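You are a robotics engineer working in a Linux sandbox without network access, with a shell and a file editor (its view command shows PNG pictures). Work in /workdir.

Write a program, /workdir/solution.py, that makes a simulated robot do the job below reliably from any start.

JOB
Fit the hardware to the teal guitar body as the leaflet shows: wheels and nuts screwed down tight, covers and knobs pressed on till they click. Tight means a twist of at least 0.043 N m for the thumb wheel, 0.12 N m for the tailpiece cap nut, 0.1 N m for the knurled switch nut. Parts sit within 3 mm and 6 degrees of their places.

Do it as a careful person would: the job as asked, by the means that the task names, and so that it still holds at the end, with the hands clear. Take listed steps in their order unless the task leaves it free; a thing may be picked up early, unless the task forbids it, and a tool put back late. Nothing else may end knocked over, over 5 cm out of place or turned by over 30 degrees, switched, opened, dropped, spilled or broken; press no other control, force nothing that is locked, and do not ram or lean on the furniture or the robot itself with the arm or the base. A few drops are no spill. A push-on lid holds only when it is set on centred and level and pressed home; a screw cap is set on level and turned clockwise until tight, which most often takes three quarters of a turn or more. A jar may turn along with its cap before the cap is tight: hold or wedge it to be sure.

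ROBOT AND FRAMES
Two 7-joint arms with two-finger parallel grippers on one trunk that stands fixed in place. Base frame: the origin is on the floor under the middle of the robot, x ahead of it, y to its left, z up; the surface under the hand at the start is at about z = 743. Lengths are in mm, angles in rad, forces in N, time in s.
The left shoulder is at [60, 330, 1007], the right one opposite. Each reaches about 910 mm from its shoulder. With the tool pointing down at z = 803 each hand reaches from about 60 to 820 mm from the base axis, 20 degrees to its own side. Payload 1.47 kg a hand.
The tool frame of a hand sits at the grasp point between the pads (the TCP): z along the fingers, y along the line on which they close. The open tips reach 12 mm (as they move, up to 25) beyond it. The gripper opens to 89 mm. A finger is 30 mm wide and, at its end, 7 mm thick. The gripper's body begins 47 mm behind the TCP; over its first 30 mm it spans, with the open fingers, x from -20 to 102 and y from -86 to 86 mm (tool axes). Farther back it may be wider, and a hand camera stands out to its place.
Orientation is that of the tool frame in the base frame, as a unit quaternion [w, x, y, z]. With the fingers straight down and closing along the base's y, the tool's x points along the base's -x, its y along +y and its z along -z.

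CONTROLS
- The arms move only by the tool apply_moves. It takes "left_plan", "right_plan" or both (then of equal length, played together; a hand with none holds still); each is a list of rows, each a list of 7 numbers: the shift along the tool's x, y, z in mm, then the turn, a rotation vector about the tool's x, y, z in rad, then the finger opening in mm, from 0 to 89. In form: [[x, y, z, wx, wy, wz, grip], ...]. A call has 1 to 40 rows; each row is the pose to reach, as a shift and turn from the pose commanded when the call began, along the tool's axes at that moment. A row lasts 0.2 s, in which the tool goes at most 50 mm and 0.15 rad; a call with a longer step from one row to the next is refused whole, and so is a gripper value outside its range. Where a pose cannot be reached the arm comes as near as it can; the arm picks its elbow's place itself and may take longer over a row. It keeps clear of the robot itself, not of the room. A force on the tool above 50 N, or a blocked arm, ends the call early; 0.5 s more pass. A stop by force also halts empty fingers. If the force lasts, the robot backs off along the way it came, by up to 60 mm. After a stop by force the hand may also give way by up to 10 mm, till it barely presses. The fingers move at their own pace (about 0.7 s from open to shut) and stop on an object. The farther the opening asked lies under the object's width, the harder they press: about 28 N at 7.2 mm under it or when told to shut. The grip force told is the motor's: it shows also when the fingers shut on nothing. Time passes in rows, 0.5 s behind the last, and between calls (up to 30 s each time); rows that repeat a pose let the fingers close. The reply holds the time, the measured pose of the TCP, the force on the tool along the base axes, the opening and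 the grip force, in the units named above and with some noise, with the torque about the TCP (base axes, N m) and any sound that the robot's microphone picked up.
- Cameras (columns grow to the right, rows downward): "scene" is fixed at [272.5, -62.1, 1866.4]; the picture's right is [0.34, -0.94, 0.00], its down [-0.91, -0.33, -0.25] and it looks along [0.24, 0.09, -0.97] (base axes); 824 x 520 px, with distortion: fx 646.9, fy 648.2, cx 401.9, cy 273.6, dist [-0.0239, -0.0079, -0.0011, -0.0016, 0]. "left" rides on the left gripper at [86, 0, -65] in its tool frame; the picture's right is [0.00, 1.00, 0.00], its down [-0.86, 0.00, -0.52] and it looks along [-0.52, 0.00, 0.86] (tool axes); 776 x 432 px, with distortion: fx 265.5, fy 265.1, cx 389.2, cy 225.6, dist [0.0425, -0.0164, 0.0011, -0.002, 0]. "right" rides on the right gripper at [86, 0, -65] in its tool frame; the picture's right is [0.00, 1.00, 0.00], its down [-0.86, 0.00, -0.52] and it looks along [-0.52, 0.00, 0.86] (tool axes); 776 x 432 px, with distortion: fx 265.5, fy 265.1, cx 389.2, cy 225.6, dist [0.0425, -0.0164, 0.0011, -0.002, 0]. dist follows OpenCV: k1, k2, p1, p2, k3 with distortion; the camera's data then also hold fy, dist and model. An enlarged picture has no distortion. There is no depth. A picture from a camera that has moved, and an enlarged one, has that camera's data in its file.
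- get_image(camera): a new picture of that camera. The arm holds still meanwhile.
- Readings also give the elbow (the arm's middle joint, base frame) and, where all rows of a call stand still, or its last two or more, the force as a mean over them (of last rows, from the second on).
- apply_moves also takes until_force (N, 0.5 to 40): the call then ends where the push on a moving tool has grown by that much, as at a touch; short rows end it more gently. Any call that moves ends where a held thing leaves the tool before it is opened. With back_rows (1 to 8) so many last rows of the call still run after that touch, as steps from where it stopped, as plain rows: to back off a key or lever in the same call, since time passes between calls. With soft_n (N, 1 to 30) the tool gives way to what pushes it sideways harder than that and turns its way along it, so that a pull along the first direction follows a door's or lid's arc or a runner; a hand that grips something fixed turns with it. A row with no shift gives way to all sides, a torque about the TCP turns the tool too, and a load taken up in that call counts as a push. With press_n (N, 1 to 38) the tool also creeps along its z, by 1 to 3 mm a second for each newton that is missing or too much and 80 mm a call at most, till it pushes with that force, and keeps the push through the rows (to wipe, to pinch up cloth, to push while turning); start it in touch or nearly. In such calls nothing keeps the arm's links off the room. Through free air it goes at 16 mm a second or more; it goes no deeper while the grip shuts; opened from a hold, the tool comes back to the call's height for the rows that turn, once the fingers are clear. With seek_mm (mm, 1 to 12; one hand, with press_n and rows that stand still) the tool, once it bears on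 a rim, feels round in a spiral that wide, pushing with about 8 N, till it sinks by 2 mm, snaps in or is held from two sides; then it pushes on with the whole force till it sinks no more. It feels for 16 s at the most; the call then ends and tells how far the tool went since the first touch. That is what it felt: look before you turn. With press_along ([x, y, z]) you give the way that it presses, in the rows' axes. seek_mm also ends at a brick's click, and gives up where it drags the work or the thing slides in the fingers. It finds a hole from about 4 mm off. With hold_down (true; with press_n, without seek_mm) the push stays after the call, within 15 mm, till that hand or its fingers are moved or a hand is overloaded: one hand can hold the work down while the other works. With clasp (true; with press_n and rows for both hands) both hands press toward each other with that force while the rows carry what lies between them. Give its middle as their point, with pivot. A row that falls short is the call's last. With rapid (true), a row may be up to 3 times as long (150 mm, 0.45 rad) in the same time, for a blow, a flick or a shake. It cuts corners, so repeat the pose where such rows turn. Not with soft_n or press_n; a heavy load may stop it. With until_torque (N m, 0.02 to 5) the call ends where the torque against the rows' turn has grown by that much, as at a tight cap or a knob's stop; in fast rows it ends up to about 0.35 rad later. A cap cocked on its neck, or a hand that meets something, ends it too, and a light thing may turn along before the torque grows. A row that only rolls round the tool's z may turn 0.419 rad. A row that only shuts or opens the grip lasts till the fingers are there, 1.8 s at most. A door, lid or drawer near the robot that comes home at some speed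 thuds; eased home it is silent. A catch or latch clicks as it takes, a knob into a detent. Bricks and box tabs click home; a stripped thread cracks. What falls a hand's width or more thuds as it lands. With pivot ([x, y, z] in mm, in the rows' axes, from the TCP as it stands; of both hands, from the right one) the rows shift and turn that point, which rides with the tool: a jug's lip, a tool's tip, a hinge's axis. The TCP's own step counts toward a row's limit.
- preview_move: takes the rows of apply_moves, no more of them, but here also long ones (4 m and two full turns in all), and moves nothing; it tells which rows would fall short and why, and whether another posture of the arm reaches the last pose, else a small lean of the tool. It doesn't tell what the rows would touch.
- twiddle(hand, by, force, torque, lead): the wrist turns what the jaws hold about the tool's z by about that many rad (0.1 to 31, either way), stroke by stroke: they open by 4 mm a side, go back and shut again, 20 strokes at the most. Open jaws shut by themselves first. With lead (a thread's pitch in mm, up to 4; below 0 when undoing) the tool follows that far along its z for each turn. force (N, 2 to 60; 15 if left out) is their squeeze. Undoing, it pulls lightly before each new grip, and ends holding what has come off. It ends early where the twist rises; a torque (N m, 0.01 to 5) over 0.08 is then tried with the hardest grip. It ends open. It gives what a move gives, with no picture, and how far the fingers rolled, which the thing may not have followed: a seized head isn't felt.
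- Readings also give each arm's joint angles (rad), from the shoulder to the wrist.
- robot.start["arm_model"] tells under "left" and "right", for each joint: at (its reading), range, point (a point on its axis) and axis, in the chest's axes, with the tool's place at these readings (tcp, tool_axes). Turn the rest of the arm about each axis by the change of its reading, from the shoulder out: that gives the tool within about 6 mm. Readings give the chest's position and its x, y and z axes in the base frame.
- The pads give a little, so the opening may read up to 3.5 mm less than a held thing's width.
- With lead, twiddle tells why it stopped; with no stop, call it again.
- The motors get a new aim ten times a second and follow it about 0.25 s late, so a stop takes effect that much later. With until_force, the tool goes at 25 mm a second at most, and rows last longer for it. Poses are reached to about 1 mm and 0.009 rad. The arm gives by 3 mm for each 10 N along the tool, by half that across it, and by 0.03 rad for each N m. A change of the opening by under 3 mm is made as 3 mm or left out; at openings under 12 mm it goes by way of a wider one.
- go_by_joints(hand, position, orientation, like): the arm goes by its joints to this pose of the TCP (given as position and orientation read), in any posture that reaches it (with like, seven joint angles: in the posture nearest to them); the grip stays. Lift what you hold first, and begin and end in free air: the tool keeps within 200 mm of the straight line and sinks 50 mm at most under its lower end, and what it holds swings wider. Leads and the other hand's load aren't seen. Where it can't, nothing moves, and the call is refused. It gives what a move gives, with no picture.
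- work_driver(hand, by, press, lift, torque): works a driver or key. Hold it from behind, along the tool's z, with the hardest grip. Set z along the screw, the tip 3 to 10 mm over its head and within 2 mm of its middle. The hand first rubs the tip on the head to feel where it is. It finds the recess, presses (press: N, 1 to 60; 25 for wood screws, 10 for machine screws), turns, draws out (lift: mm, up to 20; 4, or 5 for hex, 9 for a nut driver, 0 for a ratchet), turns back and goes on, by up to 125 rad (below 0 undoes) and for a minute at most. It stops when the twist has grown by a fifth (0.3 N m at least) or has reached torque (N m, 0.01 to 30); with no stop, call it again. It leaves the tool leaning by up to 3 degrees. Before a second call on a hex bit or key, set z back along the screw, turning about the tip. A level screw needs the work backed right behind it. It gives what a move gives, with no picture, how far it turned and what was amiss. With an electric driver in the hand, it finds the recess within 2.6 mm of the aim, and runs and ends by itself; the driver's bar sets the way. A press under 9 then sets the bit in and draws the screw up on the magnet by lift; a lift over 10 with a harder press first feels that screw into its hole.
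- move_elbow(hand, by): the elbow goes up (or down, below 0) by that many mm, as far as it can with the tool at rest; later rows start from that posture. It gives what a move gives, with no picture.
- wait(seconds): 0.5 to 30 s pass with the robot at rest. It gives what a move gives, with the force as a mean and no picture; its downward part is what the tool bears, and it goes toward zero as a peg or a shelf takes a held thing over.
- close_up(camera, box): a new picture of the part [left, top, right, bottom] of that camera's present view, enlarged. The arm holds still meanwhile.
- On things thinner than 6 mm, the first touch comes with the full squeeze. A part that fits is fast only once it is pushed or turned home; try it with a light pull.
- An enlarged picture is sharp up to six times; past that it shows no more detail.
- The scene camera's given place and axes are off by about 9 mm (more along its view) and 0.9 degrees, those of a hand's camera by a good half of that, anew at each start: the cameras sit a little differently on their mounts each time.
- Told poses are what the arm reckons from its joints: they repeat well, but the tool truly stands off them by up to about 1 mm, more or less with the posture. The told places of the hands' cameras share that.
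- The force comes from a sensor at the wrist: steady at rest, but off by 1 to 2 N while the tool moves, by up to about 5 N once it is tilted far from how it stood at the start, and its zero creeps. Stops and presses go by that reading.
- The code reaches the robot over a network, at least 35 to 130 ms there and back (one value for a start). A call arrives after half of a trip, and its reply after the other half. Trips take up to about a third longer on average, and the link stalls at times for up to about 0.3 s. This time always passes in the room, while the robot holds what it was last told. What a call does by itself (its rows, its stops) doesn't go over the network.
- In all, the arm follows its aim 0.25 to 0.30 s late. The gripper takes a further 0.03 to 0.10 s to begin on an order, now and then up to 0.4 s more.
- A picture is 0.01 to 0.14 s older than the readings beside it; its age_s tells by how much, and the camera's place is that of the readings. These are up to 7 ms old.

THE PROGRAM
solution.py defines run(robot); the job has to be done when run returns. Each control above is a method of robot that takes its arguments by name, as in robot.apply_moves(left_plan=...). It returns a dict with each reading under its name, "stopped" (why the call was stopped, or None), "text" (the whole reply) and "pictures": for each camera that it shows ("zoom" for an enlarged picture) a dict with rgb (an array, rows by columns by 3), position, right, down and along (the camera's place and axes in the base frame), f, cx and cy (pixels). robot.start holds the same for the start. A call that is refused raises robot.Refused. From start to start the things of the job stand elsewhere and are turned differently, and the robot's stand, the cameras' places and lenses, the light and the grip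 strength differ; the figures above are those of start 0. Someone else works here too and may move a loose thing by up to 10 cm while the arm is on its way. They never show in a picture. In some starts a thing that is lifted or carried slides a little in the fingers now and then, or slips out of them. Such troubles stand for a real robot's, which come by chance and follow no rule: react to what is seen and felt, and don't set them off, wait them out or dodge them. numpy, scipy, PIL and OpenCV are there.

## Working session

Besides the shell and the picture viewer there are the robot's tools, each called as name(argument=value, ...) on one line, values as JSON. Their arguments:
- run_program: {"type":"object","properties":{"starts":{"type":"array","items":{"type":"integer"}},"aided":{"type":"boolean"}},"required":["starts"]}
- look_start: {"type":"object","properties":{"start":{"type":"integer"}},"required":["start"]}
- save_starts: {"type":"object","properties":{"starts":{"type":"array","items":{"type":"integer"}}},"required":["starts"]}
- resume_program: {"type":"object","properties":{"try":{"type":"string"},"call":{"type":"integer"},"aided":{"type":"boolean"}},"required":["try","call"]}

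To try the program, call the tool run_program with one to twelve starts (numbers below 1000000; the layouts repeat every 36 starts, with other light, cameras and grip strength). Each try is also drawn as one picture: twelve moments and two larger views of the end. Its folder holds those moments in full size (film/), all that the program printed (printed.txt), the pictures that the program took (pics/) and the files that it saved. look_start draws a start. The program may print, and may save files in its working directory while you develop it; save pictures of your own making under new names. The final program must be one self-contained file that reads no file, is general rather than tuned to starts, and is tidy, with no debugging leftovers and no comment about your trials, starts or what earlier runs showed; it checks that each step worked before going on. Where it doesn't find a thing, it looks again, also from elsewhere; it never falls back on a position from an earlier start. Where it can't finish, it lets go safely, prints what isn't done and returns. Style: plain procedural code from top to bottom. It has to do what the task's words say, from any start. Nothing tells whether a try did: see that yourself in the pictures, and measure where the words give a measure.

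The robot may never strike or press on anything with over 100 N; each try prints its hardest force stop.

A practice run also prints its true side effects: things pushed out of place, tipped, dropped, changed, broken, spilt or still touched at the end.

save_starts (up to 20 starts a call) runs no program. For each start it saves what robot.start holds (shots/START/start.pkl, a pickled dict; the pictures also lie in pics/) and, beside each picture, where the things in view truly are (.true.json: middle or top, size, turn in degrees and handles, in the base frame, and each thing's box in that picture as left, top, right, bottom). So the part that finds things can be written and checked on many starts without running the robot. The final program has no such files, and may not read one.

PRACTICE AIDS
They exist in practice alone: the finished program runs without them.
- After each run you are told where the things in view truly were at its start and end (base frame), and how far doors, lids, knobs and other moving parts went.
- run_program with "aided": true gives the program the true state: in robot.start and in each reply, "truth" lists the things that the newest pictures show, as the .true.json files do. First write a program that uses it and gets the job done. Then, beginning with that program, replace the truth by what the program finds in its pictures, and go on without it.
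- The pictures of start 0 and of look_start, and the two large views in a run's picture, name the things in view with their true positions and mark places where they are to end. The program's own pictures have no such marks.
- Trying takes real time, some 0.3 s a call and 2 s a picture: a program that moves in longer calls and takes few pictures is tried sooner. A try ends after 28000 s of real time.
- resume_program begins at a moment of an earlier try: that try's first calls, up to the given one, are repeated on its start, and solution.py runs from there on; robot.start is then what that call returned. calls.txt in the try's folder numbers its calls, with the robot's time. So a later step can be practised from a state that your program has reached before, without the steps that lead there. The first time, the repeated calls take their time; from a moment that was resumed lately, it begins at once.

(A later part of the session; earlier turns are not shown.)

```bash
cd /workdir && cat p1.py p2.py
```

```text
"""Fit the hardware to the teal guitar body, in the leaflet's order.

Every thing is a small edge model. The hand cameras find it by matching that model, first in a
picture flattened onto the table, then in close-ups. Poses are 4 x 4 matrices; mm, rad, N.
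"""
from itertools import cycle, product
from types import SimpleNamespace as Bag

import cv2
import numpy as np
from numpy.linalg import inv, norm, pinv
from scipy import fft
from scipy.optimize import least_squares, linprog
from scipy.spatial.transform import Rotation

UP = np.array([0.0, 0.0, 1.0])


# ---------------------------------------------------------------- geometry

def unit(v):
    return v / np.maximum(norm(v, axis=-1, keepdims=True), 1e-12)


def wrap(angle):
    return (angle + np.pi) % (2 * np.pi) - np.pi


def frame(place=(0, 0, 0), turn=(0, 0, 0)):
    T = np.eye(4)
    T[:3, :3] = cv2.Rodrigues(np.array(turn, float))[0]
    T[:3, 3] = place
    return T


def level(place, yaw=0.0):
    return frame(place, (0, 0, yaw))


def shifted(T, by):
    return frame(by) @ T


def apply(T, points):
    return np.asarray(points, float) @ T[:3, :3].T + T[:3, 3]


def turn_of(R):
    return Rotation.from_matrix(R[:3, :3]).as_rotvec()


def yaw_of(T):
    return np.arctan2(-T[0, 1], T[1, 1])


def tilt_of(T):
    return np.arccos(min(1.0, abs(T[2, 2])))


def apart(A, B):
    """Distance between two poses, seen from above."""
    return norm(A[:2, 3] - B[:2, 3])


def circle(radius=1.0, corners=32):
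    a = np.arange(corners) * 2 * np.pi / corners
    return radius * np.c_[np.cos(a), np.sin(a)]


def oblong(length, width, corner=0.0):
    out = []
    for k, (sx, sy) in enumerate([(1, 1), (-1, 1), (-1, -1), (1, -1)]):
        for a in (k + np.linspace(0, 1, 5 if corner else 1)) * np.pi / 2:
            out.append([sx * (length / 2 - corner) + corner * np.cos(a),
                        sy * (width / 2 - corner) + corner * np.sin(a)])
    return np.array(out)


# ---------------------------------------------------------------- edge models
# A shape has convex solids that hide things, and edge samples: point, direction, the normals of the two
# faces that meet there, whether it is a crease or shows only as a silhouette, and whether it is telling.
# Telling edges border a face that looks upward; those show best, also on bright metal.

def samples(a, b, face1, face2, crease, spacing):
    n = max(1, round(norm(b - a) / spacing))
    telling = max(face1[2], face2[2]) > 0.4
    return [[*(a + (b - a) * (i + 0.5) / n), *unit(b - a), *face1, *face2, crease, telling] for i in range(n)]


def loft(outline, levels, at=(0, 0), rims=None, spacing=2.0):
    """An outline swept upward through (scale, z) levels; rims lists the levels with a clear edge."""
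    rings = [np.c_[outline * scale + at, np.full(len(outline), z)] for scale, z in levels]
    n = len(outline)
    edges, solids, faces = [], [], [np.tile(-UP, (n, 1))]
    for low, high in zip(rings, rings[1:]):
        side = unit(np.cross(np.roll(low, -1, 0) - low, high - low))
        faces.append(side)
        solids.append(np.r_[np.c_[side, (side * low).sum(1)], [[0, 0, 1, high[0, 2]], [0, 0, -1, -low[0, 2]]]])
        for i in range(n):
            edges += samples(low[i], high[i], side[i - 1], side[i], False, spacing)
    faces.append(np.tile(UP, (n, 1)))
    for k in range(len(rings)) if rims is None else rims:
        for i in range(n):
            edges += samples(rings[k][i], rings[k][(i + 1) % n], faces[k][i], faces[k + 1][i], True, spacing)
    return Bag(edges=np.array(edges), solids=solids)


def turned(levels, at=(0, 0), rims=None):
    return loft(circle(corners=32 if levels[0][0] > 5 else 16), levels, at, rims)


def block(length, width, bottom, top, at=(0, 0), corner=0.0, rims=None, spacing=2.0):
    return loft(oblong(length, width, corner), [(1, bottom), (1, top)], at, rims, spacing)


def mark(outline, z, at=(0, 0), spacing=2.0):
    """A line drawn on a level face, or the mouth of a hole in it."""
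    ring = np.c_[outline + at, np.full(len(outline), z)]
    edges = [e for a, b in zip(ring, np.roll(ring, -1, 0)) for e in samples(a, b, UP, UP, True, spacing)]
    return Bag(edges=np.array(edges), solids=[])


def hole(radius, z, at=(0, 0)):
    return mark(circle(radius, 32 if radius > 5 else 16), z, at)


def joined(*shapes):
    return Bag(edges=np.concatenate([s.edges for s in shapes]), solids=[p for s in shapes for p in s.solids])


def carried(shape, T):
    edges = shape.edges.copy()
    edges[:, :12] = (edges[:, :12].reshape(-1, 4, 3) @ T[:3, :3].T).reshape(-1, 12)
    edges[:, :3] += T[:3, 3]
    normals = [s[:, :3] @ T[:3, :3].T for s in shape.solids]
    return Bag(edges=edges, solids=[np.c_[n, s[:, 3] + n @ T[:3, 3]] for n, s in zip(normals, shape.solids)])


def hump(length, width, bottom, top):
    """Half of an oval bar that lies along x."""
    a = np.linspace(0, np.pi, 9)
    section = np.c_[-bottom - (top - bottom) * np.sin(a), width / 2 * np.cos(a)]
    shape = carried(loft(section, [(1, -length / 2), (1, length / 2)]), frame(turn=(0, np.pi / 2, 0)))
    shape.edges[:, 13] = shape.edges[:, [8, 11]].max(1) > 0.4
    return shape


# ---------------------------------------------------------------- the things of the job
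# A part's origin is the middle of its underside, with x along its length.

STRINGS = np.arange(6) - 2.5
KNOB = joined(turned([(12.5, 0), (12.45, 12.4), (10.2, 14.1)], rims=(0, 1)), hole(7.05, 14.1))
PARTS = {
    "thumb wheel": Bag(
        length=19, width=19, height=7, face=7,
        shape=joined(turned([(9.3, 3), (9.3, 7)]), hole(2.2, 7))),
    "saddle bridge": Bag(
        length=88, width=13, height=12, face=8.5,
        shape=joined(block(87.9, 12.8, 0, 8.4), hole(2.67, 8.4, (-37, 0)), hole(2.67, 8.4, (37, 0)),
                     *[loft(oblong(8.9, 6), [(1, 8.4), ((1, 0.15), 12)], (10.35 * k, 0)) for k in STRINGS])),
    "tailpiece": Bag(
        length=102, width=18, height=12, face=4.8,
        shape=joined(block(101.9, 17.9, 0, 4.8), hole(4.75, 4.8, (-41, 0)), hole(4.75, 4.8, (41, 0)), hump(60, 18.4, 4.8, 11.6))),
    "cap nut": Bag(
        length=17, width=17, height=15, face=13,
        shape=turned([(8.4, 0), (8.5, 13)])),
    "switch ring": Bag(
        length=33, width=33, height=1.7, face=1.7,
        shape=joined(turned([(16.55, 0), (16.55, 1.7)], rims=(1,)), hole(6.38, 1.7))),
    "switch nut": Bag(
        length=19.5, width=19.5, height=6.1, face=6.1,
        shape=joined(turned([(9.55, 0), (9.55, 6.1)], rims=(1,)), hole(6.3, 6.1))),
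    "pickup": Bag(
        length=85, width=35, height=23, face=21.5,
        shape=joined(Bag(edges=np.zeros((0, 14)), solids=block(84, 34, 0, 8).solids),
                     block(80.1, 29, 19.7, 20.7, rims=(1,)), *[hole(2.35, 23, (10 * k, 0)) for k in STRINGS])),
    "cover": Bag(
        length=86, width=35.2, height=14, face=14,
        shape=joined(block(86, 35.2, 0, 14, corner=5), *[hole(2.44, 14, (10 * k, 0)) for k in STRINGS])),
    "gold knob": Bag(length=25, width=25, height=14.1, face=13.3, shape=KNOB),
    "black knob": Bag(length=25, width=25, height=14.1, face=13.3, shape=KNOB),
}

KINDS = list(PARTS)

# The body's origin is the middle of the bridge cavity's mouth, with y toward the tail.
BODY_HEIGHT = 45.4
OUTLINE = np.array([
    (0, 231), (-45, 229), (-89, 220), (-120, 201), (-140, 178), (-153, 150), (-160, 112), (-157, 80),
    (-145, 52), (-127, 25), (-108, -3), (-100, -30), (-104, -58), (-118, -92), (-126, -125), (-120, -148),
    (-104, -161), (-88, -158), (-75, -139), (-60, -129), (-45, -133), (-39, -150), (-37, -172), (-28, -185),
    (0, -188), (28, -185), (37, -172), (41, -153), (52, -147), (68, -152), (77, -172), (84, -193),
    (98, -197), (115, -191), (126, -170), (130, -143), (125, -112), (106, -63), (103, -40), (115, -7),
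    (130, 15), (146, 42), (156, 68), (160, 100), (158, 126), (150, 158), (131, 188), (100, 208), (67, 222)], float)
POSTS = [(-37, 53), (37, 53)]
STUDS = [(-41, 105), (41, 105)]
POTS = [(-72, 186), (-107, 148), (-118, 99), (-105, 50)]
CAVITIES = [(0, 0), (0, -90)]
CAVITY, CAVITY_DEPTH = (85.9, 35.6), 10
SWITCH = (82, -94)
CLEARINGS = [(45, 172), (100, 115), (0, 170), (95, 40)]  # bare stretches of the top, where a part can be laid aside
FITTINGS = {
    **{at: turned([(2, 0), (2, 6.7), (1.7, 6.9), (1.7, 17.8), (0.7, 19)], at, (0, 2, 3, 4)) for at in POSTS},
    **{at: joined(turned([(7.2, 0), (7.2, 1.6), (6.4, 2.3)], at, (1,)),
                  turned([(4, 2.3), (4, 13.2), (3, 16)], at, (2,))) for at in STUDS},
    **{at: joined(loft(circle(corners=6), [(6.8, 0), (6.8, 1.25), (6.13, 2.3)], at, (1,)),
                  turned([(3, 2.3), (3, 10.3), (1.87, 11.6)], at, (1,))) for at in POTS},
    **{at: mark(oblong(*CAVITY), 0, at) for at in CAVITIES},
    SWITCH: joined(turned([(6, 0), (6, 6.8), (4.5, 8.5)], SWITCH, (1, 2)),
                   turned([(2, 8.5), (2, 14), (3.5, 24), (3.5, 28.4), (1.5, 30)], SWITCH, (3,))),
}
NECK_POCKET = mark(oblong(54, 45), 0, (0, -153.5))

# Grips: the width between the pads, and how low and how high above the underside the finger tips may be.
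GRIPS = {
    "thumb wheel": Bag(width=18.6, low=1.2, high=4.4),
    "saddle bridge": Bag(width=12.8, low=1.5, high=5),
    "tailpiece": Bag(width=17.9, low=1, high=2.8),
    "cap nut": Bag(width=16.9, low=4, high=8.5),
    "switch ring": Bag(width=33.1, low=-2.2, high=0.8),
    "switch nut": Bag(width=19.1, low=0.8, high=3.4),
    "pickup": Bag(width=29, low=14, high=16.5),
    "cover": Bag(width=35.2, low=4.5, high=9.5),
    "gold knob": Bag(width=25, low=4, high=8.5),
    "black knob": Bag(width=25, low=4, high=8.5),
}


# A small part that has fallen may lie on its side or on its head. Each such way to lie is a kind of its own.
OVERTURNED = frame(turn=(np.pi, 0, 0))
TUMBLERS = {  # their whole shape, and the radius of the hole in their underside
    "thumb wheel": (joined(PARTS["thumb wheel"].shape, turned([(4.5, 0), (4.5, 3)], rims=(0,))), 2.2),
    "cap nut": (joined(turned([(8.4, 0), (8.4, 10)]), turned([(7.8, 10), (7.8, 13)], rims=(1,))), 4.3),
    "switch nut": (turned([(9.55, 0), (9.55, 6.1)]), 6.3),
    "gold knob": (KNOB, 3.2),
    "black knob": (KNOB, 3.2),
}


def add_way_to_lie(kind, on):
    """On its side, a part has its top toward +x."""
    part, (shape, bore) = PARTS[kind], TUMBLERS[kind]
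    if on == "head":
        length, height, face = part.width, part.height, part.height - 3 * (kind == "thumb wheel")
        rest = shifted(OVERTURNED, part.height * UP)
    else:
        length, height, face = part.height, part.width, part.width / 2
        rest = frame((-part.height / 2, 0, part.width / 2), (0, np.pi / 2, 0))
    shape = carried(joined(shape, carried(hole(bore, 0), OVERTURNED)), rest)
    shape.edges[:, 13] = shape.edges[:, [8, 11]].max(1) > 0.4 if on == "head" else shape.edges[:, 2] > 2
    PARTS[f"{kind} on its {on}"] = Bag(length=length, width=part.width, height=height, face=face, shape=shape,
                                       upright=kind, rest=rest)
    GRIPS[f"{kind} on its {on}"] = Bag(width=GRIPS[kind].width, low=max(0.5, face - 8), high=face - 2)


for name in KINDS:
    PARTS[name].upright, PARTS[name].rest = name, np.eye(4)
for name in TUMBLERS:
    for way in ("side",) if name == "switch nut" else ("side", "head"):
        add_way_to_lie(name, way)


def steps(kind, places, entry, taken, home, thread=None, clicks=False):
    """Heights of the part's underside: where it meets its seat, under which the seat has taken it, and at home."""
    return [Bag(kind=kind, at=at, entry=entry, taken=taken, home=home, thread=thread, clicks=clicks) for at in places]


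# A thread's floor is the least height above the body at which the finger tips begin a turn.
STEPS = [
    *steps("thumb wheel", POSTS, 19, 6, 0.4, thread=Bag(lead=0.7, turns=5, torque=0.11, floor=2.3)),
    *steps("saddle bridge", [(0, 53)], 19, 10, 7.7),
    *steps("tailpiece", [(0, 105)], 16, 4.5, 2.5),
    *steps("cap nut", STUDS, 16, 16.8, 7.2, thread=Bag(lead=1.25, turns=7, torque=0.18, floor=16.6)),
    *steps("switch ring", [SWITCH], 30, 6.5, 0.2),
    *steps("switch nut", [SWITCH], 30, 9.5, 1.7, thread=Bag(lead=1, turns=6, torque=0.16, floor=3.6)),
    *steps("pickup", CAVITIES, 0, -7.5, -9.6),
    *steps("cover", CAVITIES, 13, 7, 0.3, clicks=True),
    *[step for kind, at in zip(("black knob", "gold knob") * 2, POTS) for step in steps(kind, [at], 11.6, 6, 2.3, clicks=True)],
]

MAT = Bag(length=343, width=469, height=3, shape=mark(oblong(343, 469), 3, spacing=8))
BOARD = Bag(length=118, width=98, height=8, shape=mark(oblong(118, 98), 8, spacing=3))
PEGS = [(x, y) for x in (-42, -4.3, 4.3, 42) for y in (-26.3, 26.3)]
LEAFLET = Bag(width=423, height=301, lean=0.51)


# ---------------------------------------------------------------- the gripper

def tip_reach(opening):
    """How far the finger tips reach beyond the TCP; they swing on 55 mm links."""
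    return np.sqrt(55 ** 2 - (opening / 2 - 8.935) ** 2) - 30.04


def gripper_boxes(opening):
    """Boxes (x0, x1, y0, y1, z0, z1) in the tool frame: both fingers first, then hand, camera and wrist."""
    y, tip = opening / 2, tip_reach(opening)
    finger = [(-12.5, 12.5, y, y + 7, tip - 43, tip), (-16, 16, y, y + 7, tip - 43, tip - 2.5),
              (-8, 8, y, y + 13, tip - 43, tip - 9), (-10, 10, y, y + 24, tip - 58, tip - 40),
              (-12, 12, y, y + 42, tip - 100, tip - 56)]
    mirrored = [(x0, x1, -y1, -y0, z0, z1) for x0, x1, y0, y1, z0, z1 in finger]
    return finger + mirrored + [(-26, 26, -48, 48, -120, -47), (-52, -26, -20, 20, -120, -63),
                                (26, 106, -18, 18, -100, -47), (-55, 55, -55, 55, -270, -120)]


def finger_solids(tool, opening):
    """The fingers, a little fat, as they hide things from their hand's camera."""
    boxes = [block(x1 - x0 + 1, y1 - y0 + 0.6, z0, z1 + 0.5, ((x0 + x1) / 2, (y0 + y1) / 2), spacing=99)
             for x0, x1, y0, y1, z0, z1 in gripper_boxes(opening)[:10]]
    return carried(joined(*boxes), tool).solids


# ---------------------------------------------------------------- pictures

def view_of(picture):
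    """A picture made ready for matching."""
    rgb, f = picture["rgb"], picture["f"]
    if "dist" in picture:
        K = np.array([[f, 0, picture["cx"]], [0, picture["fy"], picture["cy"]], [0, 0, 1]])
        square = K.copy()
        square[1, 1] = f
        rgb = cv2.undistort(rgb, K, np.array(picture["dist"]), None, square)
    told = frame(picture["position"], turn_of(np.c_[picture["right"], picture["down"], picture["along"]]))
    tones = cv2.GaussianBlur(np.sqrt(rgb.astype(np.float32) + 8), (0, 0), 1.0 if f > 400 else 0.7)
    return Bag(rgb=rgb, tones=tones, told=told, camera=told, f=f, blockers=[],
               centre=np.array([picture["cx"], picture["cy"]]), size=np.array(rgb.shape[1::-1]))


def project(view, points):
    q = apply(inv(view.camera), points)
    return q[..., :2] / np.maximum(q[..., 2:], 1.0) * view.f + view.centre


def in_picture(view, pixels, border=5):
    return ((pixels > border) & (pixels < view.size - border)).all(-1)


def sample(image, pixels):
    pixels = np.clip(pixels, -9999, 9999).astype(np.float32)
    return cv2.remap(image, pixels[..., 0], pixels[..., 1], cv2.INTER_LINEAR, borderMode=cv2.BORDER_REPLICATE)


def hidden(points, eye, solids):
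    out = np.zeros(len(points), bool)
    for planes in solids:
        gap = planes[:, 3] - 0.05 - points @ planes[:, :3].T
        rate = (eye - points) @ planes[:, :3].T
        t = gap / np.where(abs(rate) < 1e-9, 1e-9, rate)
        out |= np.where(rate < 0, t, 0).max(1) < np.where(rate >= 0, t, 1).min(1).clip(max=1)
    return out


def unblocked(view):
    """Which pixels the fingers leave free."""
    u, v = np.meshgrid(*(np.arange(2, n, 4) for n in view.size))
    rays = np.stack([u - view.centre[0], v - view.centre[1], np.full(u.shape, view.f)], -1) * 200 / view.f
    blocked = hidden(apply(view.camera, rays.reshape(-1, 3)), view.camera[:3, 3], view.blockers).reshape(u.shape)
    return cv2.resize(cv2.dilate(blocked.astype(np.uint8), np.ones((5, 5))), tuple(view.size)) == 0


def facing_edges(view, shape, T):
    """The edge samples of a shape at T that it turns to the camera, in the shape's own frame."""
    edges, eye = shape.edges, apply(inv(T), view.camera[:3, 3])
    ray = unit(eye - edges[:, :3])
    front1, front2 = (ray * edges[:, 6:9]).sum(1), (ray * edges[:, 9:12]).sum(1)
    edges = edges[np.where(edges[:, 12] > 0, np.maximum(front1, front2) > 0.15, front1 * front2 < 0)]
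    return edges[~hidden(edges[:, :3], eye, shape.solids)]


def seen_edges(view, shape, T):
    """Those of the facing edges that lie in the picture and behind nothing."""
    edges = facing_edges(view, shape, T)
    edges = edges[in_picture(view, project(view, apply(T, edges[:, :3])))]
    return edges[~hidden(apply(T, edges[:, :3]), view.camera[:3, 3], view.blockers)]


def telling(edges):
    return edges[edges[:, 13] > 0]


def outline_in(view, edges, T):
    """Pixels and picture normals of edge samples."""
    pixels = project(view, apply(T, edges[:, :3]))
    along = unit(project(view, apply(T, edges[:, :3] + 0.1 * edges[:, 3:6])) - pixels)
    return pixels, along[:, ::-1] * [1, -1]


def nearest_edges(view, pixels, normals, reach):
    """For each pixel: how far along its normal the likeliest picture edge lies, and a weight for it."""
    steps = np.arange(-reach - 1, reach + 1.01, 0.5)
    line = pixels[:, None] + steps[None, :, None] * normals[:, None]
    sideways = normals[:, None, ::-1] * [1, -1]
    profile = sum(sample(view.tones, line + k * sideways) for k in (-1.5, 0, 1.5)) / 3
    slope, steps = norm(profile[:, 2:] - profile[:, :-2], axis=2), steps[1:-1]
    middle = slope[:, 1:-1]
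    peak = (middle >= slope[:, :-2]) & (middle > slope[:, 2:])
    k = np.argmax(peak * np.sqrt(middle) * np.exp(-0.7 * (steps[1:-1] / reach) ** 2), 1) + 1
    i = np.arange(len(pixels))
    a, b, c = slope[i, k - 1], slope[i, k], slope[i, k + 1]
    offset = steps[k] + np.clip(0.25 * (a - c) / np.minimum(a - 2 * b + c, -1e-6), -0.5, 0.5)
    return offset, np.clip((b * peak[i, k - 1] - 0.1) / 0.25, 0, 1)


def edge_field(tones, blur):
    """Edge direction as a doubled angle (so dark-to-light equals light-to-dark), of length 1 where clear."""
    gx, gy = cv2.Scharr(tones, -1, 1, 0, scale=1 / 32), cv2.Scharr(tones, -1, 0, 1, scale=1 / 32)
    xx, yy, xy = (cv2.GaussianBlur((a * b).sum(2), (0, 0), blur) for a, b in ((gx, gx), (gy, gy), (gx, gy)))
    return ((xx - yy + 2j * xy) / (xx + yy + 0.05 / blur)).astype(np.complex64)


# ---------------------------------------------------------------- matching

def flattened(view, z, box, cell):
    """The picture laid onto the plane at z (rows along x, columns along y), and where it is valid."""
    x, y = np.meshgrid(np.arange(box[0], box[1], cell), np.arange(box[2], box[3], cell), indexing="ij")
    points = np.stack([x, y, np.full(x.shape, z)], -1)
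    pixels = project(view, points)
    coarse = points[::4, ::4]
    blocked = hidden(coarse.reshape(-1, 3), view.camera[:3, 3], view.blockers).reshape(coarse.shape[:2])
    blocked = cv2.resize(cv2.dilate(blocked.astype(np.uint8), np.ones((3, 3))), x.shape[::-1])
    return Bag(view=view, z=z, origin=points[0, 0, :2], cell=cell, pixels=pixels,
               valid=in_picture(view, pixels, 3) & (blocked == 0))


def spectrum_of(flat):
    if not hasattr(flat, "spectrum"):
        field = edge_field(sample(flat.view.tones, flat.pixels), 0.8) * flat.valid
        flat.spectrum = fft.fft2(field, [fft.next_fast_len(n + 40) for n in field.shape])
    return flat.spectrum


def cast(view, shape, T, face):
    """The telling edges that a shape at T turns to the camera, cast from there onto the level of face."""
    edges, eye = telling(facing_edges(view, shape, T)), apply(inv(T), view.camera[:3, 3])
    a, b = (eye + (p - eye) * (eye[2] - face) / (eye[2] - p[:, 2:]) for p in (edges[:, :3], edges[:, :3] + edges[:, 3:6]))
    return np.c_[a, unit(b - a)]


def candidates(flat, shape, face, yaws, count, least, around=None):
    """Poses at which the shape's telling edges, lying face above the plane, match best.

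    A shape without a flat top is matched as it would look if it lay around that place.
    """
    spectrum, eye = spectrum_of(flat), flat.view.camera[:3, 3]
    grow = (eye[2] - flat.z) / (eye[2] - flat.z - face)
    edges = telling(shape.edges[(shape.edges[:, 12] > 0) & (abs(shape.edges[:, 2] - face) < 2)])
    rows, columns = flat.valid.shape
    best, best_yaw = np.zeros((rows, columns), np.float32), np.zeros((rows, columns))
    for yaw in yaws:
        if around is not None:
            edges = cast(flat.view, shape, level((*around, flat.z), yaw), face)
        spin = np.exp(1j * yaw)
        at = (edges[:, 0] + 1j * edges[:, 1]) * spin * grow / flat.cell
        kernel = np.zeros(spectrum.shape, np.complex64)
        np.add.at(kernel, (np.rint(at.real).astype(int) % kernel.shape[0], np.rint(at.imag).astype(int) % kernel.shape[1]),
                  np.conj((edges[:, 3] + 1j * edges[:, 4]) * spin) ** 2 / len(edges))
        score = fft.ifft2(spectrum * np.conj(fft.fft2(kernel))).real[:rows, :columns]
        best_yaw[score > best] = yaw
        best = np.maximum(best, score)
    window = 2 * round(6 / flat.cell) + 1
    peaks = np.argwhere((best > least) & (best == cv2.dilate(best, np.ones((window, window)))))
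    found = []
    for i, j in sorted(peaks, key=lambda p: -best[p[0], p[1]])[:count]:
        place = eye[:2] + (flat.origin + flat.cell * np.array([i, j]) - eye[:2]) / grow
        found.append((float(best[i, j]), level((*place, flat.z), best_yaw[i, j])))
    return found


def best_of(view, shape, poses, blur):
    """The pose, of many alike, at which the shape's telling edges match the picture best."""
    middle = poses[len(poses) // 2]
    edges = telling(seen_edges(view, shape, middle))
    if len(edges) < 8:
        return middle
    edges = edges[::1 + len(edges) // 150]
    normals = outline_in(view, edges, middle)[1]
    field = edge_field(view.tones, blur)
    pixels = project(view, edges[:, :3] @ poses[:, :3, :3].transpose(0, 2, 1) + poses[:, None, :3, 3])
    inside = in_picture(view, pixels)
    pixels = np.where(inside[..., None], pixels, 0).round().astype(int)
    match = (field[pixels[..., 1], pixels[..., 0]] * (normals[:, 0] - 1j * normals[:, 1]) ** 2).real
    return poses[np.argmax((match * inside).sum(1))]


def equations(view, edges, T, reach):
    """Picture misfit of the edges, its weights, and its derivatives by T's and the camera's own small motions."""
    pixels, normals = outline_in(view, edges, T)
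    offset, weight = nearest_edges(view, pixels, normals, reach)
    to_camera = inv(view.camera) @ T
    q = apply(to_camera, edges[:, :3])
    by_point = np.c_[normals, -(normals * q[:, :2]).sum(1) / q[:, 2]] * view.f / q[:, 2:]
    by_shift = by_point @ to_camera[:3, :3]
    return offset, weight, np.c_[by_shift, np.cross(edges[:, :3], by_shift), -by_point, -np.cross(q, by_point)]


def fit(views, shape, T, slack, reaches, expected=None, mount_slack=None):
    """Settle T on the edges of the views, searching them within each of reaches (mm) in turn.

    slack (mm and rad, in the shape's axes) tells how far T may well lie from expected. With mount_slack the
    camera's mount is settled too, and the views' cameras are corrected.
    """
    expected = T if expected is None else expected
    stiffness = 1 / np.r_[slack, [1e-6] * 6 if mount_slack is None else mount_slack] ** 2
    for k, reach in enumerate(reaches):
        if k % 3 == 0:
            shown = [seen_edges(view, shape, T) for view in views]
        rows, spreads = [], []
        for view, edges in zip(views, shown):
            if len(edges):
                pixels = max(2.5, reach * view.f / np.median(apply(inv(view.camera) @ T, edges[:, :3])[:, 2]))
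                rows.append(equations(view, edges, T, pixels))
                spreads.append(np.full(len(edges), max(0.7, pixels / 5)))
        if not rows:
            break
        offset, weight, slopes = (np.concatenate(column) for column in zip(*rows))
        spread = np.concatenate(spreads)
        strays = [inv(expected) @ T, inv(views[0].told) @ views[0].camera]
        stray = np.concatenate([np.r_[S[:3, 3], turn_of(S)] for S in strays])
        if mount_slack is None:
            stray[6:] = 0
        step = np.zeros(12)
        for width in (4, 3, 2, 1.5, 1, 1, 1):
            w = weight / (1 + ((offset - slopes @ step) / (spread * width)) ** 2) / 2.5 ** 2
            step = np.linalg.solve(slopes.T @ (slopes * w[:, None]) + np.diag(stiffness),
                                   slopes.T @ (w * offset) - stiffness * stray)
        T = T @ frame(step[:3], step[3:6])
        if mount_slack is not None:
            for view in views:
                view.camera = view.camera @ frame(step[6:9], step[9:])
    return T


def agreement(view, shape, T, within=0.25):
    """The share of the shape's telling edges in view that lie within so many mm of picture edges, and their number.

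    Edges that run lengthwise and crosswise count alike, so that a mere line does not pass for a bar.
    """
    edges = telling(seen_edges(view, shape, T))
    if len(edges) < 8:
        return 0.0, 0
    pixels, normals = outline_in(view, edges, T)
    tolerance = max(1.0, within * view.f / norm(view.camera[:3, 3] - T[:3, 3]))
    offset, weight = nearest_edges(view, pixels, normals, 1.5 * tolerance + 1)
    met, lengthwise = weight * (abs(offset) < tolerance), abs(edges[:, 3]) > abs(edges[:, 4])
    shares = [(met[group].sum() + 3 * met.mean()) / (group.sum() + 3) for group in (lengthwise, ~lengthwise)]
    return float(np.sqrt(shares[0] * shares[1])), len(edges)


def colour_at(view, T, points):
    pixels = project(view, apply(T, points))
    return np.median(sample(view.rgb, pixels[None])[0], axis=0).astype(float)
```

```bash
cd /workdir && cat p3.py
```

```text
# ---------------------------------------------------------------- the robot

S = Bag()  # all that is known so far; run() fills it
HANDS = ("left", "right")
SHOULDER = {"left": np.array([60.0, 330, 1007]), "right": np.array([60.0, -330, 1007])}
JOINT_SIGNS = {"left": np.array([-1, 1, -1, 1, -1, 1, -1]), "right": np.ones(7)}
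FINGERS_DOWN = frame(turn=(0, np.pi, 0))
MOUNT_SLACK = np.array([5, 5, 5, 0.01, 0.01, 0.01])


class Setback(Exception):
    """A step did not work; its text says why."""


class NoWay(Setback):
    """The hand cannot get there; nothing has moved."""


class Stuck(Exception):
    """The job cannot go on; its text says why."""


def call(control, **arguments):
    try:
        reply = getattr(S.robot, control)(**arguments)
    except S.robot.Refused as why:
        S.aimed = dict(S.tool)
        raise Setback(f"the robot refused: {why}") from why
    if "left_position" in reply:
        S.readings = reply
        S.tool = {hand: tool_in(reply, hand) for hand in HANDS}
    S.clicks += any(line.startswith("heard") and ("snap" in line or "click" in line) for line in reply["text"].split("\n"))
    return reply


def tool_in(reply, hand):
    w, x, y, z = reply[hand + "_orientation"]
    return frame(reply[hand + "_position"], Rotation.from_quat([x, y, z, w]).as_rotvec())


def width(hand):
    return S.readings[hand + "_grip_width"]


def force_on(hand):
    return np.array(S.readings[hand + "_wrist_force"])


def joint_angles(hand):
    return np.array(S.readings[hand + "_joint angles"])


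def pointing_down(place, heading, pitch=0.0, roll=0.0):
    """A tool pose. The camera looks along heading; a positive pitch swings the fingers toward the camera's side."""
    return level(place, heading) @ FINGERS_DOWN @ frame(turn=(0, pitch, 0)) @ frame(turn=(roll, 0, 0))


def bearing(hand, T):
    return np.arctan2(*(T[:2, 3] - SHOULDER[hand][:2])[::-1])


def wrist_angle(hand, T):
    """The last joint's angle at T with the elbow up. It cannot pass half a turn."""
    return wrap(bearing(hand, T) - yaw_of(T) - np.pi)


def within_reach(hand, T, spare=15):
    to_wrist = T[:3, 3] - 247 * T[:3, 2] - SHOULDER[hand]
    axial = to_wrist @ T[:3, 2]
    return 100 < np.hypot(axial, norm(to_wrist - axial * T[:3, 2]) - 76) < 649 - spare


def spin_to(hand, start, goal):
    """The hand's turn about the vertical from where it is to the goal, the way round that the wrist allows."""
    wrist = joint_angles(hand)[6] * JOINT_SIGNS[hand][6]
    spin = wrist + wrap(wrist_angle(hand, start) - wrist) - wrist_angle(hand, goal)
    return spin + wrap(bearing(hand, goal) - bearing(hand, start))


def between(A, B, step, spin=None):
    """Poses from A to B in rows of at most step mm, turning about the vertical by spin."""
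    spin = wrap(yaw_of(B) - yaw_of(A)) if spin is None else spin
    rest = turn_of(inv(A) @ frame(turn=-spin * UP) @ B)
    n = int(max(1, np.ceil(norm(B[:3, 3] - A[:3, 3]) / step), np.ceil((abs(spin) + norm(rest)) / 0.135)))
    poses = []
    for share in np.arange(1, n + 1) / n:
        poses.append(frame(turn=share * spin * UP) @ A @ frame(turn=share * rest))
        poses[-1][:3, 3] = A[:3, 3] + share * (B[:3, 3] - A[:3, 3])
    return poses


def play(hand, poses, **options):
    """Take the tool through the poses. Returns the last reply; it ends at the first stop.

    Rows count from the pose last commanded, which the robot does not tell: S.aimed keeps track of it.
    """
    origin = S.aimed[hand]
    for first in range(0, len(poses), 40):
        steps = [inv(origin) @ T for T in poses[first:first + 40]]
        rows = [[*map(float, T[:3, 3]), *map(float, turn_of(T)), float(S.opening[hand])] for T in steps]
        reply = call("apply_moves", **{hand + "_plan": rows}, **options)
        if reply["stopped"]:
            break
        origin = origin @ steps[-1]
    miss = inv(origin) @ S.tool[hand]
    if options and (reply["stopped"] or "press_n" in options):
        way = unit(steps[-1][:3, 3] if reply["stopped"] else np.array(options.get("press_along", UP)))
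        S.aimed[hand] = origin @ frame(way * (way @ miss[:3, 3]))
    elif reply["stopped"] or norm(miss[:3, 3]) > 4 or norm(turn_of(miss)) > 0.04:
        S.aimed[hand] = S.tool[hand]
    else:
        share = 0 if options else 0.3 if norm(origin[:3, 3] - S.aimed[hand][:3, 3]) < 60 else 0.7
        S.aimed[hand] = origin @ frame(share * miss[:3, 3], share * turn_of(miss))
    return reply


def move(hand, goal, step=40, rest=0, **options):
    start = S.aimed[hand]
    return play(hand, between(start, goal, step, spin_to(hand, start, goal)) + [goal] * rest, **options)


def rise(hand, by, step=8):
    return move(hand, shifted(S.aimed[hand], by * UP), step)


def pause(hand, rows=2):
    aimed = S.aimed[hand]
    if not play(hand, [aimed] * rows)["stopped"]:
        S.aimed[hand] = aimed


def settle_on(hand, goal, within=0.8):
    """Bring the tool to rest at the goal, a short way off. The arm skips tiny steps, so it hops to mend a miss."""
    poses = between(S.aimed[hand], goal, 12, spin_to(hand, S.aimed[hand], goal))
    for _ in range(4):
        if play(hand, poses + [goal])["stopped"]:
            raise Setback(f"the {hand} hand was stopped: {S.readings['stopped']}")
        miss = inv(goal) @ S.tool[hand]
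        if norm(miss[:2, 3]) < within and norm(turn_of(miss)) < 0.012:
            return
        poses = between(S.aimed[hand], shifted(goal, 2 * UP), 12) + [goal]
    if norm(miss[:3, 3]) > 3 or norm(turn_of(miss)) > 0.04:
        raise Setback(f"the {hand} hand does not get where it should")


def set_opening(hand, opening):
    if opening != S.opening[hand]:
        S.opening[hand] = opening
        pause(hand, 1)


def lower(hand, by, force=3.0, step=2):
    """Go straight down, but stop at a touch. Tells whether there was one."""
    return move(hand, shifted(S.aimed[hand], -by * UP), step, until_force=force)["stopped"] is not None


def look(hand, points=None):
    """A picture from the hand's camera: all of its view, or a close-up that holds the points."""
    if points is None:
        picture = call("get_image", camera=hand)["pictures"][hand]
    else:
        lens = S.lens[hand]
        lens.camera = S.tool[hand] @ S.mount[hand]
        pixels = project(lens, points)
        low, high = pixels.min(0).clip(0, lens.size), pixels.max(0).clip(0, lens.size)
        half = lens.size / 2 * np.clip(((high - low + 6) / lens.size).max(), 1 / 6, 1)
        middle = np.clip((low + high) / 2, half, lens.size - half)
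        picture = call("close_up", camera=hand, box=[int(k) for k in (*(middle - half), *(middle + half))])["pictures"]["zoom"]
    return hand_view(hand, picture, S.tool[hand], width(hand))


def hand_view(hand, picture, tool, opening):
    """The camera's pose is taken from the tool's, so that what is seen and what is read agree."""
    view = view_of(picture)
    view.tool, view.blockers = tool, finger_solids(tool, opening)
    view.told = view.camera = tool @ S.mount[hand]
    return view


def corners_of(kind, T, margin):
    """Points that a close-up of the part should hold."""
    part = PARTS[kind]
    outline = footprint(kind, margin)
    return apply(T, np.concatenate([np.c_[outline, np.full(len(outline), z)] for z in (0, part.height)]))


def is_round(kind):
    return PARTS[kind].length == PARTS[kind].width


def footprint(kind, margin=0.0):
    part = PARTS[kind]
    if is_round(kind):
        return circle(part.width / 2 + margin, 16)
    return oblong(part.length + 2 * margin, part.width + 2 * margin)


def underside(kind, margin=0.0):
    """Points round the rim of a part's underside, and along its middle or round its hub."""
    outline, shares = footprint(kind, margin), [0] if is_round(kind) else np.arange(12) / 12
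    rim = np.array([a + (b - a) * share for a, b in zip(outline, np.roll(outline, 1, 0)) for share in shares])
    if kind == "thumb wheel":
        return np.r_[np.c_[rim, np.full(len(rim), 3)], np.c_[rim / 2, np.zeros(len(rim))]]
    return np.c_[np.r_[rim, rim * (1, 0)], np.zeros(2 * len(rim))]


# ---------------------------------------------------------------- what stands in the way

MAP_ORIGIN, MAP_SIZE = np.array([100, -650]), np.array([1000, 1450])  # one cell per mm


def table_z():
    return S.body[2, 3] - BODY_HEIGHT


def cells(points):
    return np.clip(np.rint(points[..., :2] - MAP_ORIGIN), 0, MAP_SIZE - 1).astype(np.int32)


def raise_map(heights, T, outline, top):
    ring = cells(apply(T, np.c_[outline, np.zeros(len(outline))]))
    low, high = ring.min(0), ring.max(0) + 1
    patch = heights[low[0]:high[0], low[1]:high[1]]
    inside = cv2.fillPoly(np.zeros(patch.shape, np.uint8), [np.ascontiguousarray((ring - low)[:, ::-1])], 1)
    patch[inside > 0] = np.maximum(patch[inside > 0], top)


def ground_map():
    """Heights of what a part can lie on: table, mat, peg board and body."""
    heights = np.full(MAP_SIZE, table_z(), np.float32)
    for T, thing in ((S.mat, MAT), (S.board, BOARD)):
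        if T is not None:
            raise_map(heights, T, oblong(thing.length, thing.width), table_z() + thing.height)
    floor = heights.copy()
    raise_map(heights, S.body, OUTLINE, S.body[2, 3])
    for at in CAVITIES:
        raise_map(floor, S.body, oblong(*CAVITY) + at, S.body[2, 3] - CAVITY_DEPTH)
    return np.where(floor > table_z() + 20, floor, heights)


def obstacle_map(without=None, with_loose=True):
    """Heights of everything that is known, but for one part or all loose ones."""
    if S.body is None:
        return np.full(MAP_SIZE, 850, np.float32)
    heights = ground_map()
    for at, fitting in FITTINGS.items():
        if fitting.solids:
            raise_map(heights, S.body, circle(7.2) + at, S.body[2, 3] + 2.5)
            raise_map(heights, S.body, circle(6 if at == SWITCH else 4) + at, S.body[2, 3] + fitting.edges[:, 2].max() + 1)
    for at in PEGS if S.board is not None else []:
        raise_map(heights, S.board, circle(3) + at, table_z() + BOARD.height + 5)
    for part in S.fitted + (S.loose if with_loose else []):
        if part is not without:
            T = pose_of(part)
            top = corners_of(part.kind, T, 0)[:, 2].max()
            if part.kind == "tailpiece":
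                raise_map(heights, T, oblong(61, 18), top)
                top -= 7
            raise_map(heights, T, footprint(part.kind), top)
    if S.leaflet is not None:
        depth = LEAFLET.height * np.sin(LEAFLET.lean)
        for x in np.arange(0, depth, 5):
            strip = oblong(depth + 60 - x, LEAFLET.width + 16) + ((depth + 60 + x) / 2 - 8, 0)
            raise_map(heights, S.leaflet, strip, table_z() + (x + 5) / np.tan(LEAFLET.lean))
    heights[:, cells(np.array([0, S.wall - 8]))[1]:] = 2000
    return heights


def pose_of(part):
    return part.pose if part.on_body is None else S.body @ part.on_body


def widened(heights, margin):
    return cv2.dilate(heights, cv2.getStructuringElement(cv2.MORPH_ELLIPSE, (2 * margin + 1,) * 2))


def gripper_points(opening):
    """Points spread over the undersides of the gripper's boxes, and up the wrist."""
    points = []
    for x0, x1, y0, y1, z0, z1 in gripper_boxes(opening):
        step = 3.5 if z1 > 0 else 9
        xs, ys = (np.linspace(a, b, 2 + int((b - a) / step)) for a, b in ((x0, x1), (y0, y1)))
        points += [(x, y, z1) for x in xs for y in ys] + [(x, y, z0) for x in (x0, x1) for y in (y0, y1)]
    return np.array(points)


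def headroom(heights, T, points):
    """How far the points, carried by T, could sink before they meet something."""
    points = apply(T, points)
    at = cells(points)
    return float((points[:, 2] - heights[at[:, 0], at[:, 1]]).min())


def carried_points(hand, opening):
    """Points over the gripper and what it holds."""
    points = [gripper_points(width(hand))]
    if S.held[hand] is None:
        return np.concatenate(points + [gripper_points(opening)])
    kind = S.held[hand].kind
    return np.concatenate(points + [apply(S.in_hand[hand], underside(kind)), corners_of(kind, S.in_hand[hand], 0)])


# ---------------------------------------------------------------- ways for the arm

def arm_at(hand, angles):
    """The joints' places and axes, and the tool's pose, at these joint angles."""
    model, T = S.arm_model[hand], S.chest
    places, axes = [], []
    for point, axis, angle in zip(np.array(model["point"]), np.array(model["axis"]), angles - model["at"]):
        places.append(apply(T, point))
        axes.append(T[:3, :3] @ axis)
        T = T @ frame(point, axis * angle) @ frame(-point)
    return np.array(places), np.array(axes), T @ frame(model["tcp"], turn_of(np.transpose(model["tool_axes"])))


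def wall_gap(places, axes):
    """How far the housings of elbow and wrist stand off the wall."""
    return S.wall - max(places[3, 1] + 75 * abs(axes[3, 1]) + 55, places[5, 1] + 60 * abs(axes[5, 1]) + 45)


UNDER_WRIST = np.c_[np.concatenate([circle(radius, 16) for radius in (20, 45, 70, 95)]), np.full(64, -62)]


def rehearse(hand, poses, heights):
    """The least gap to the wall as the arm follows the poses, and its last joint angles; None if it cannot."""
    angles = joint_angles(hand)
    low, high = np.transpose(S.arm_model[hand]["range"])
    low, high = np.minimum(low + 0.15, angles - 0.03), np.maximum(high - 0.15, angles + 0.03)
    gaps = []
    for goal in poses:
        if not within_reach(hand, goal, spare=4):
            return None
        for _ in range(2):
            places, axes, T = arm_at(hand, angles)
            miss = np.r_[goal[:3, 3] - T[:3, 3], turn_of(goal @ inv(T))]
            angles = angles + pinv(np.c_[np.cross(axes, T[:3, 3] - places), axes].T) @ miss
        if (angles < low).any() or (angles > high).any():
            return None
        if tilt_of(goal) > 0.4 and headroom(heights, frame(places[5]), UNDER_WRIST) < 0:
            return None
        gaps.append(wall_gap(places, axes))
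    return min(gaps), angles


# Each schedule lists stops: the place (start, halfway, goal) and the share of the hand's turn made by then.
SCHEDULES = ([(1, 0.5)], [(0, 1), (1, 1)], [(1, 0), (1, 1)], [(1, 0), (2, 0)])


def clear_heights(path, heights, points, slope):
    """For each pose of a path, a height that clears everything there; they change by slope mm a row at most."""
    needed = [max(T[2, 3] + 10 - headroom(heights, T, points) for T in [A] + between(A, B, 12))
              for A, B in zip(path, path[1:])]
    needed = np.maximum([needed[0]] + needed, needed + [needed[-1]])
    rows = np.arange(len(path))
    return (needed - slope * abs(rows[:, None] - rows)).max(1)


def way_to(hand, goal, heights, points, below):
    """Poses that rise clear of everything, cross to above the goal and come down on it; or None.

    A part is carried slowly and low, so that it comes to no harm if it falls.
    """
    start, laden = S.aimed[hand], S.held[hand] is not None
    spin = spin_to(hand, start, goal)
    rest = turn_of(inv(start) @ frame(turn=-spin * UP) @ goal)
    middle = (start[:3, 3] + goal[:3, 3]) / 2
    least_gap = min(15, wall_gap(*arm_at(hand, joint_angles(hand))[:2]) - 3)
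    ways = []
    for detour in (0, 70, 140):
        places = [start[:3, 3], middle + detour * unit(np.r_[500, SHOULDER[hand][1] / 2, middle[2]] - middle), goal[:3, 3]]
        for schedule in SCHEDULES:
            stops = [(0, 0), *schedule, (2, 1)]
            poses = [frame(turn=share * spin * UP) @ start @ frame(turn=share * rest) for _, share in stops]
            poses = [shifted(T, places[k] - T[:3, 3]) for T, (k, _) in zip(poses, stops)]
            legs = zip(poses, poses[1:], np.diff([share for _, share in stops]) * spin)
            path = [start] + [T for A, B, turn in legs for T in between(A, B, 22 if laden else 45, turn)]
            zs = np.maximum(clear_heights(path, heights, points, 22 if laden else 0), min(start[2, 3], goal[2, 3]))
            path = [shifted(T, (z - T[2, 3] if laden else max(0, z - T[2, 3])) * UP) for T, z in zip(path, zs)]
            ascent = between(start, path[0], 20) if abs(path[0][2, 3] - start[2, 3]) > 1 else []
            descent = between(path[-1], goal, 20) if abs(path[-1][2, 3] - goal[2, 3]) > 1 else []
            outcome = rehearse(hand, ascent + path[1:] + descent + [shifted(goal, -below * UP)], heights) if zs.max() < 1300 else None
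            if outcome is not None and outcome[0] > least_gap:
                cost = max(zs.max(), min(start[2, 3], goal[2, 3]) + 40) + 2 * len(path) + 3 * max(0, 35 - outcome[0])
                ways.append((cost + 60 * abs(outcome[1][2]), ascent, path[1:] + descent))
        if ways and min(len(ascent) for _, ascent, _ in ways) < 7:
            break
    return min(ways, key=lambda way: way[0])[1:] if ways else None


def travel(hand, goals, opening=None, below=0):
    """Go to the first of the goals to which there is a way, with room to go on that far below. Tells which it is."""
    opening = S.opening[hand] if opening is None else opening
    heights, points = widened(obstacle_map(), 10), carried_points(hand, opening)
    if S.held[hand] is not None:
        heights = np.maximum(heights, table_z() + 14)  # in case a part lies where none is known
    for k, goal in enumerate(goals):
        way = way_to(hand, goal, heights, points, below)
        if way is not None:
            break
    else:
        raise NoWay(f"the {hand} hand has no free way")
    ascent, onward = way
    if opening != S.opening[hand] and ascent:
        play(hand, ascent)
        ascent = []
    S.opening[hand] = opening
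    reply = play(hand, ascent + onward + [goal] * 2)
    if reply["stopped"]:
        raise Setback(f"the {hand} hand was stopped on its way: {reply['stopped']}")
    if norm(S.tool[hand][:3, 3] - goal[:3, 3]) > 6 or norm(turn_of(inv(goal) @ S.tool[hand])) > 0.06:
        raise Setback(f"the {hand} hand does not get where it should")
    return k


def any_heading(hand, place, pitch=0.0):
    """Tool poses at a place, the one with the wrist in the middle of its range first."""
    ahead = bearing(hand, frame(place)) + np.pi
    return [pointing_down(place, ahead + turn, pitch) for turn in (0, 0.8, 1.6, -0.8)]


def swing_elbow(hand, swing):
    """The elbow drifts round as the hand turns here and there. Bring it back over the shoulder, or that far beside."""
    travel(hand, any_heading(hand, (490, SHOULDER[hand][1] / 2, 1020)))
    T, like = S.tool[hand], joint_angles(hand)
    like[[0, 2, 4]] = like[0] + like[2] - swing, swing, 0
    x, y, z, w = Rotation.from_matrix(T[:3, :3]).as_quat()
    call("go_by_joints", hand=hand, position=T[:3, 3].tolist(), orientation=[w, x, y, z], like=like.tolist())
    S.aimed[hand] = S.tool[hand]


def park(hand):
    """Put the hand out of the other's way, high above its own side of the table."""
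    place = np.array([430, SHOULDER[hand][1], 1270])
    if norm(S.tool[hand][:3, 3] - place) > 20:
        travel(hand, any_heading(hand, place))


def other(hand):
    return "left" if hand == "right" else "right"


def use(hand):
    park(other(hand))
    S.body = S.body_by.get(hand, S.body)
    if abs(joint_angles(hand)[2]) > 0.6 and S.held[hand] is None:
        swing_elbow(hand, 0)
```

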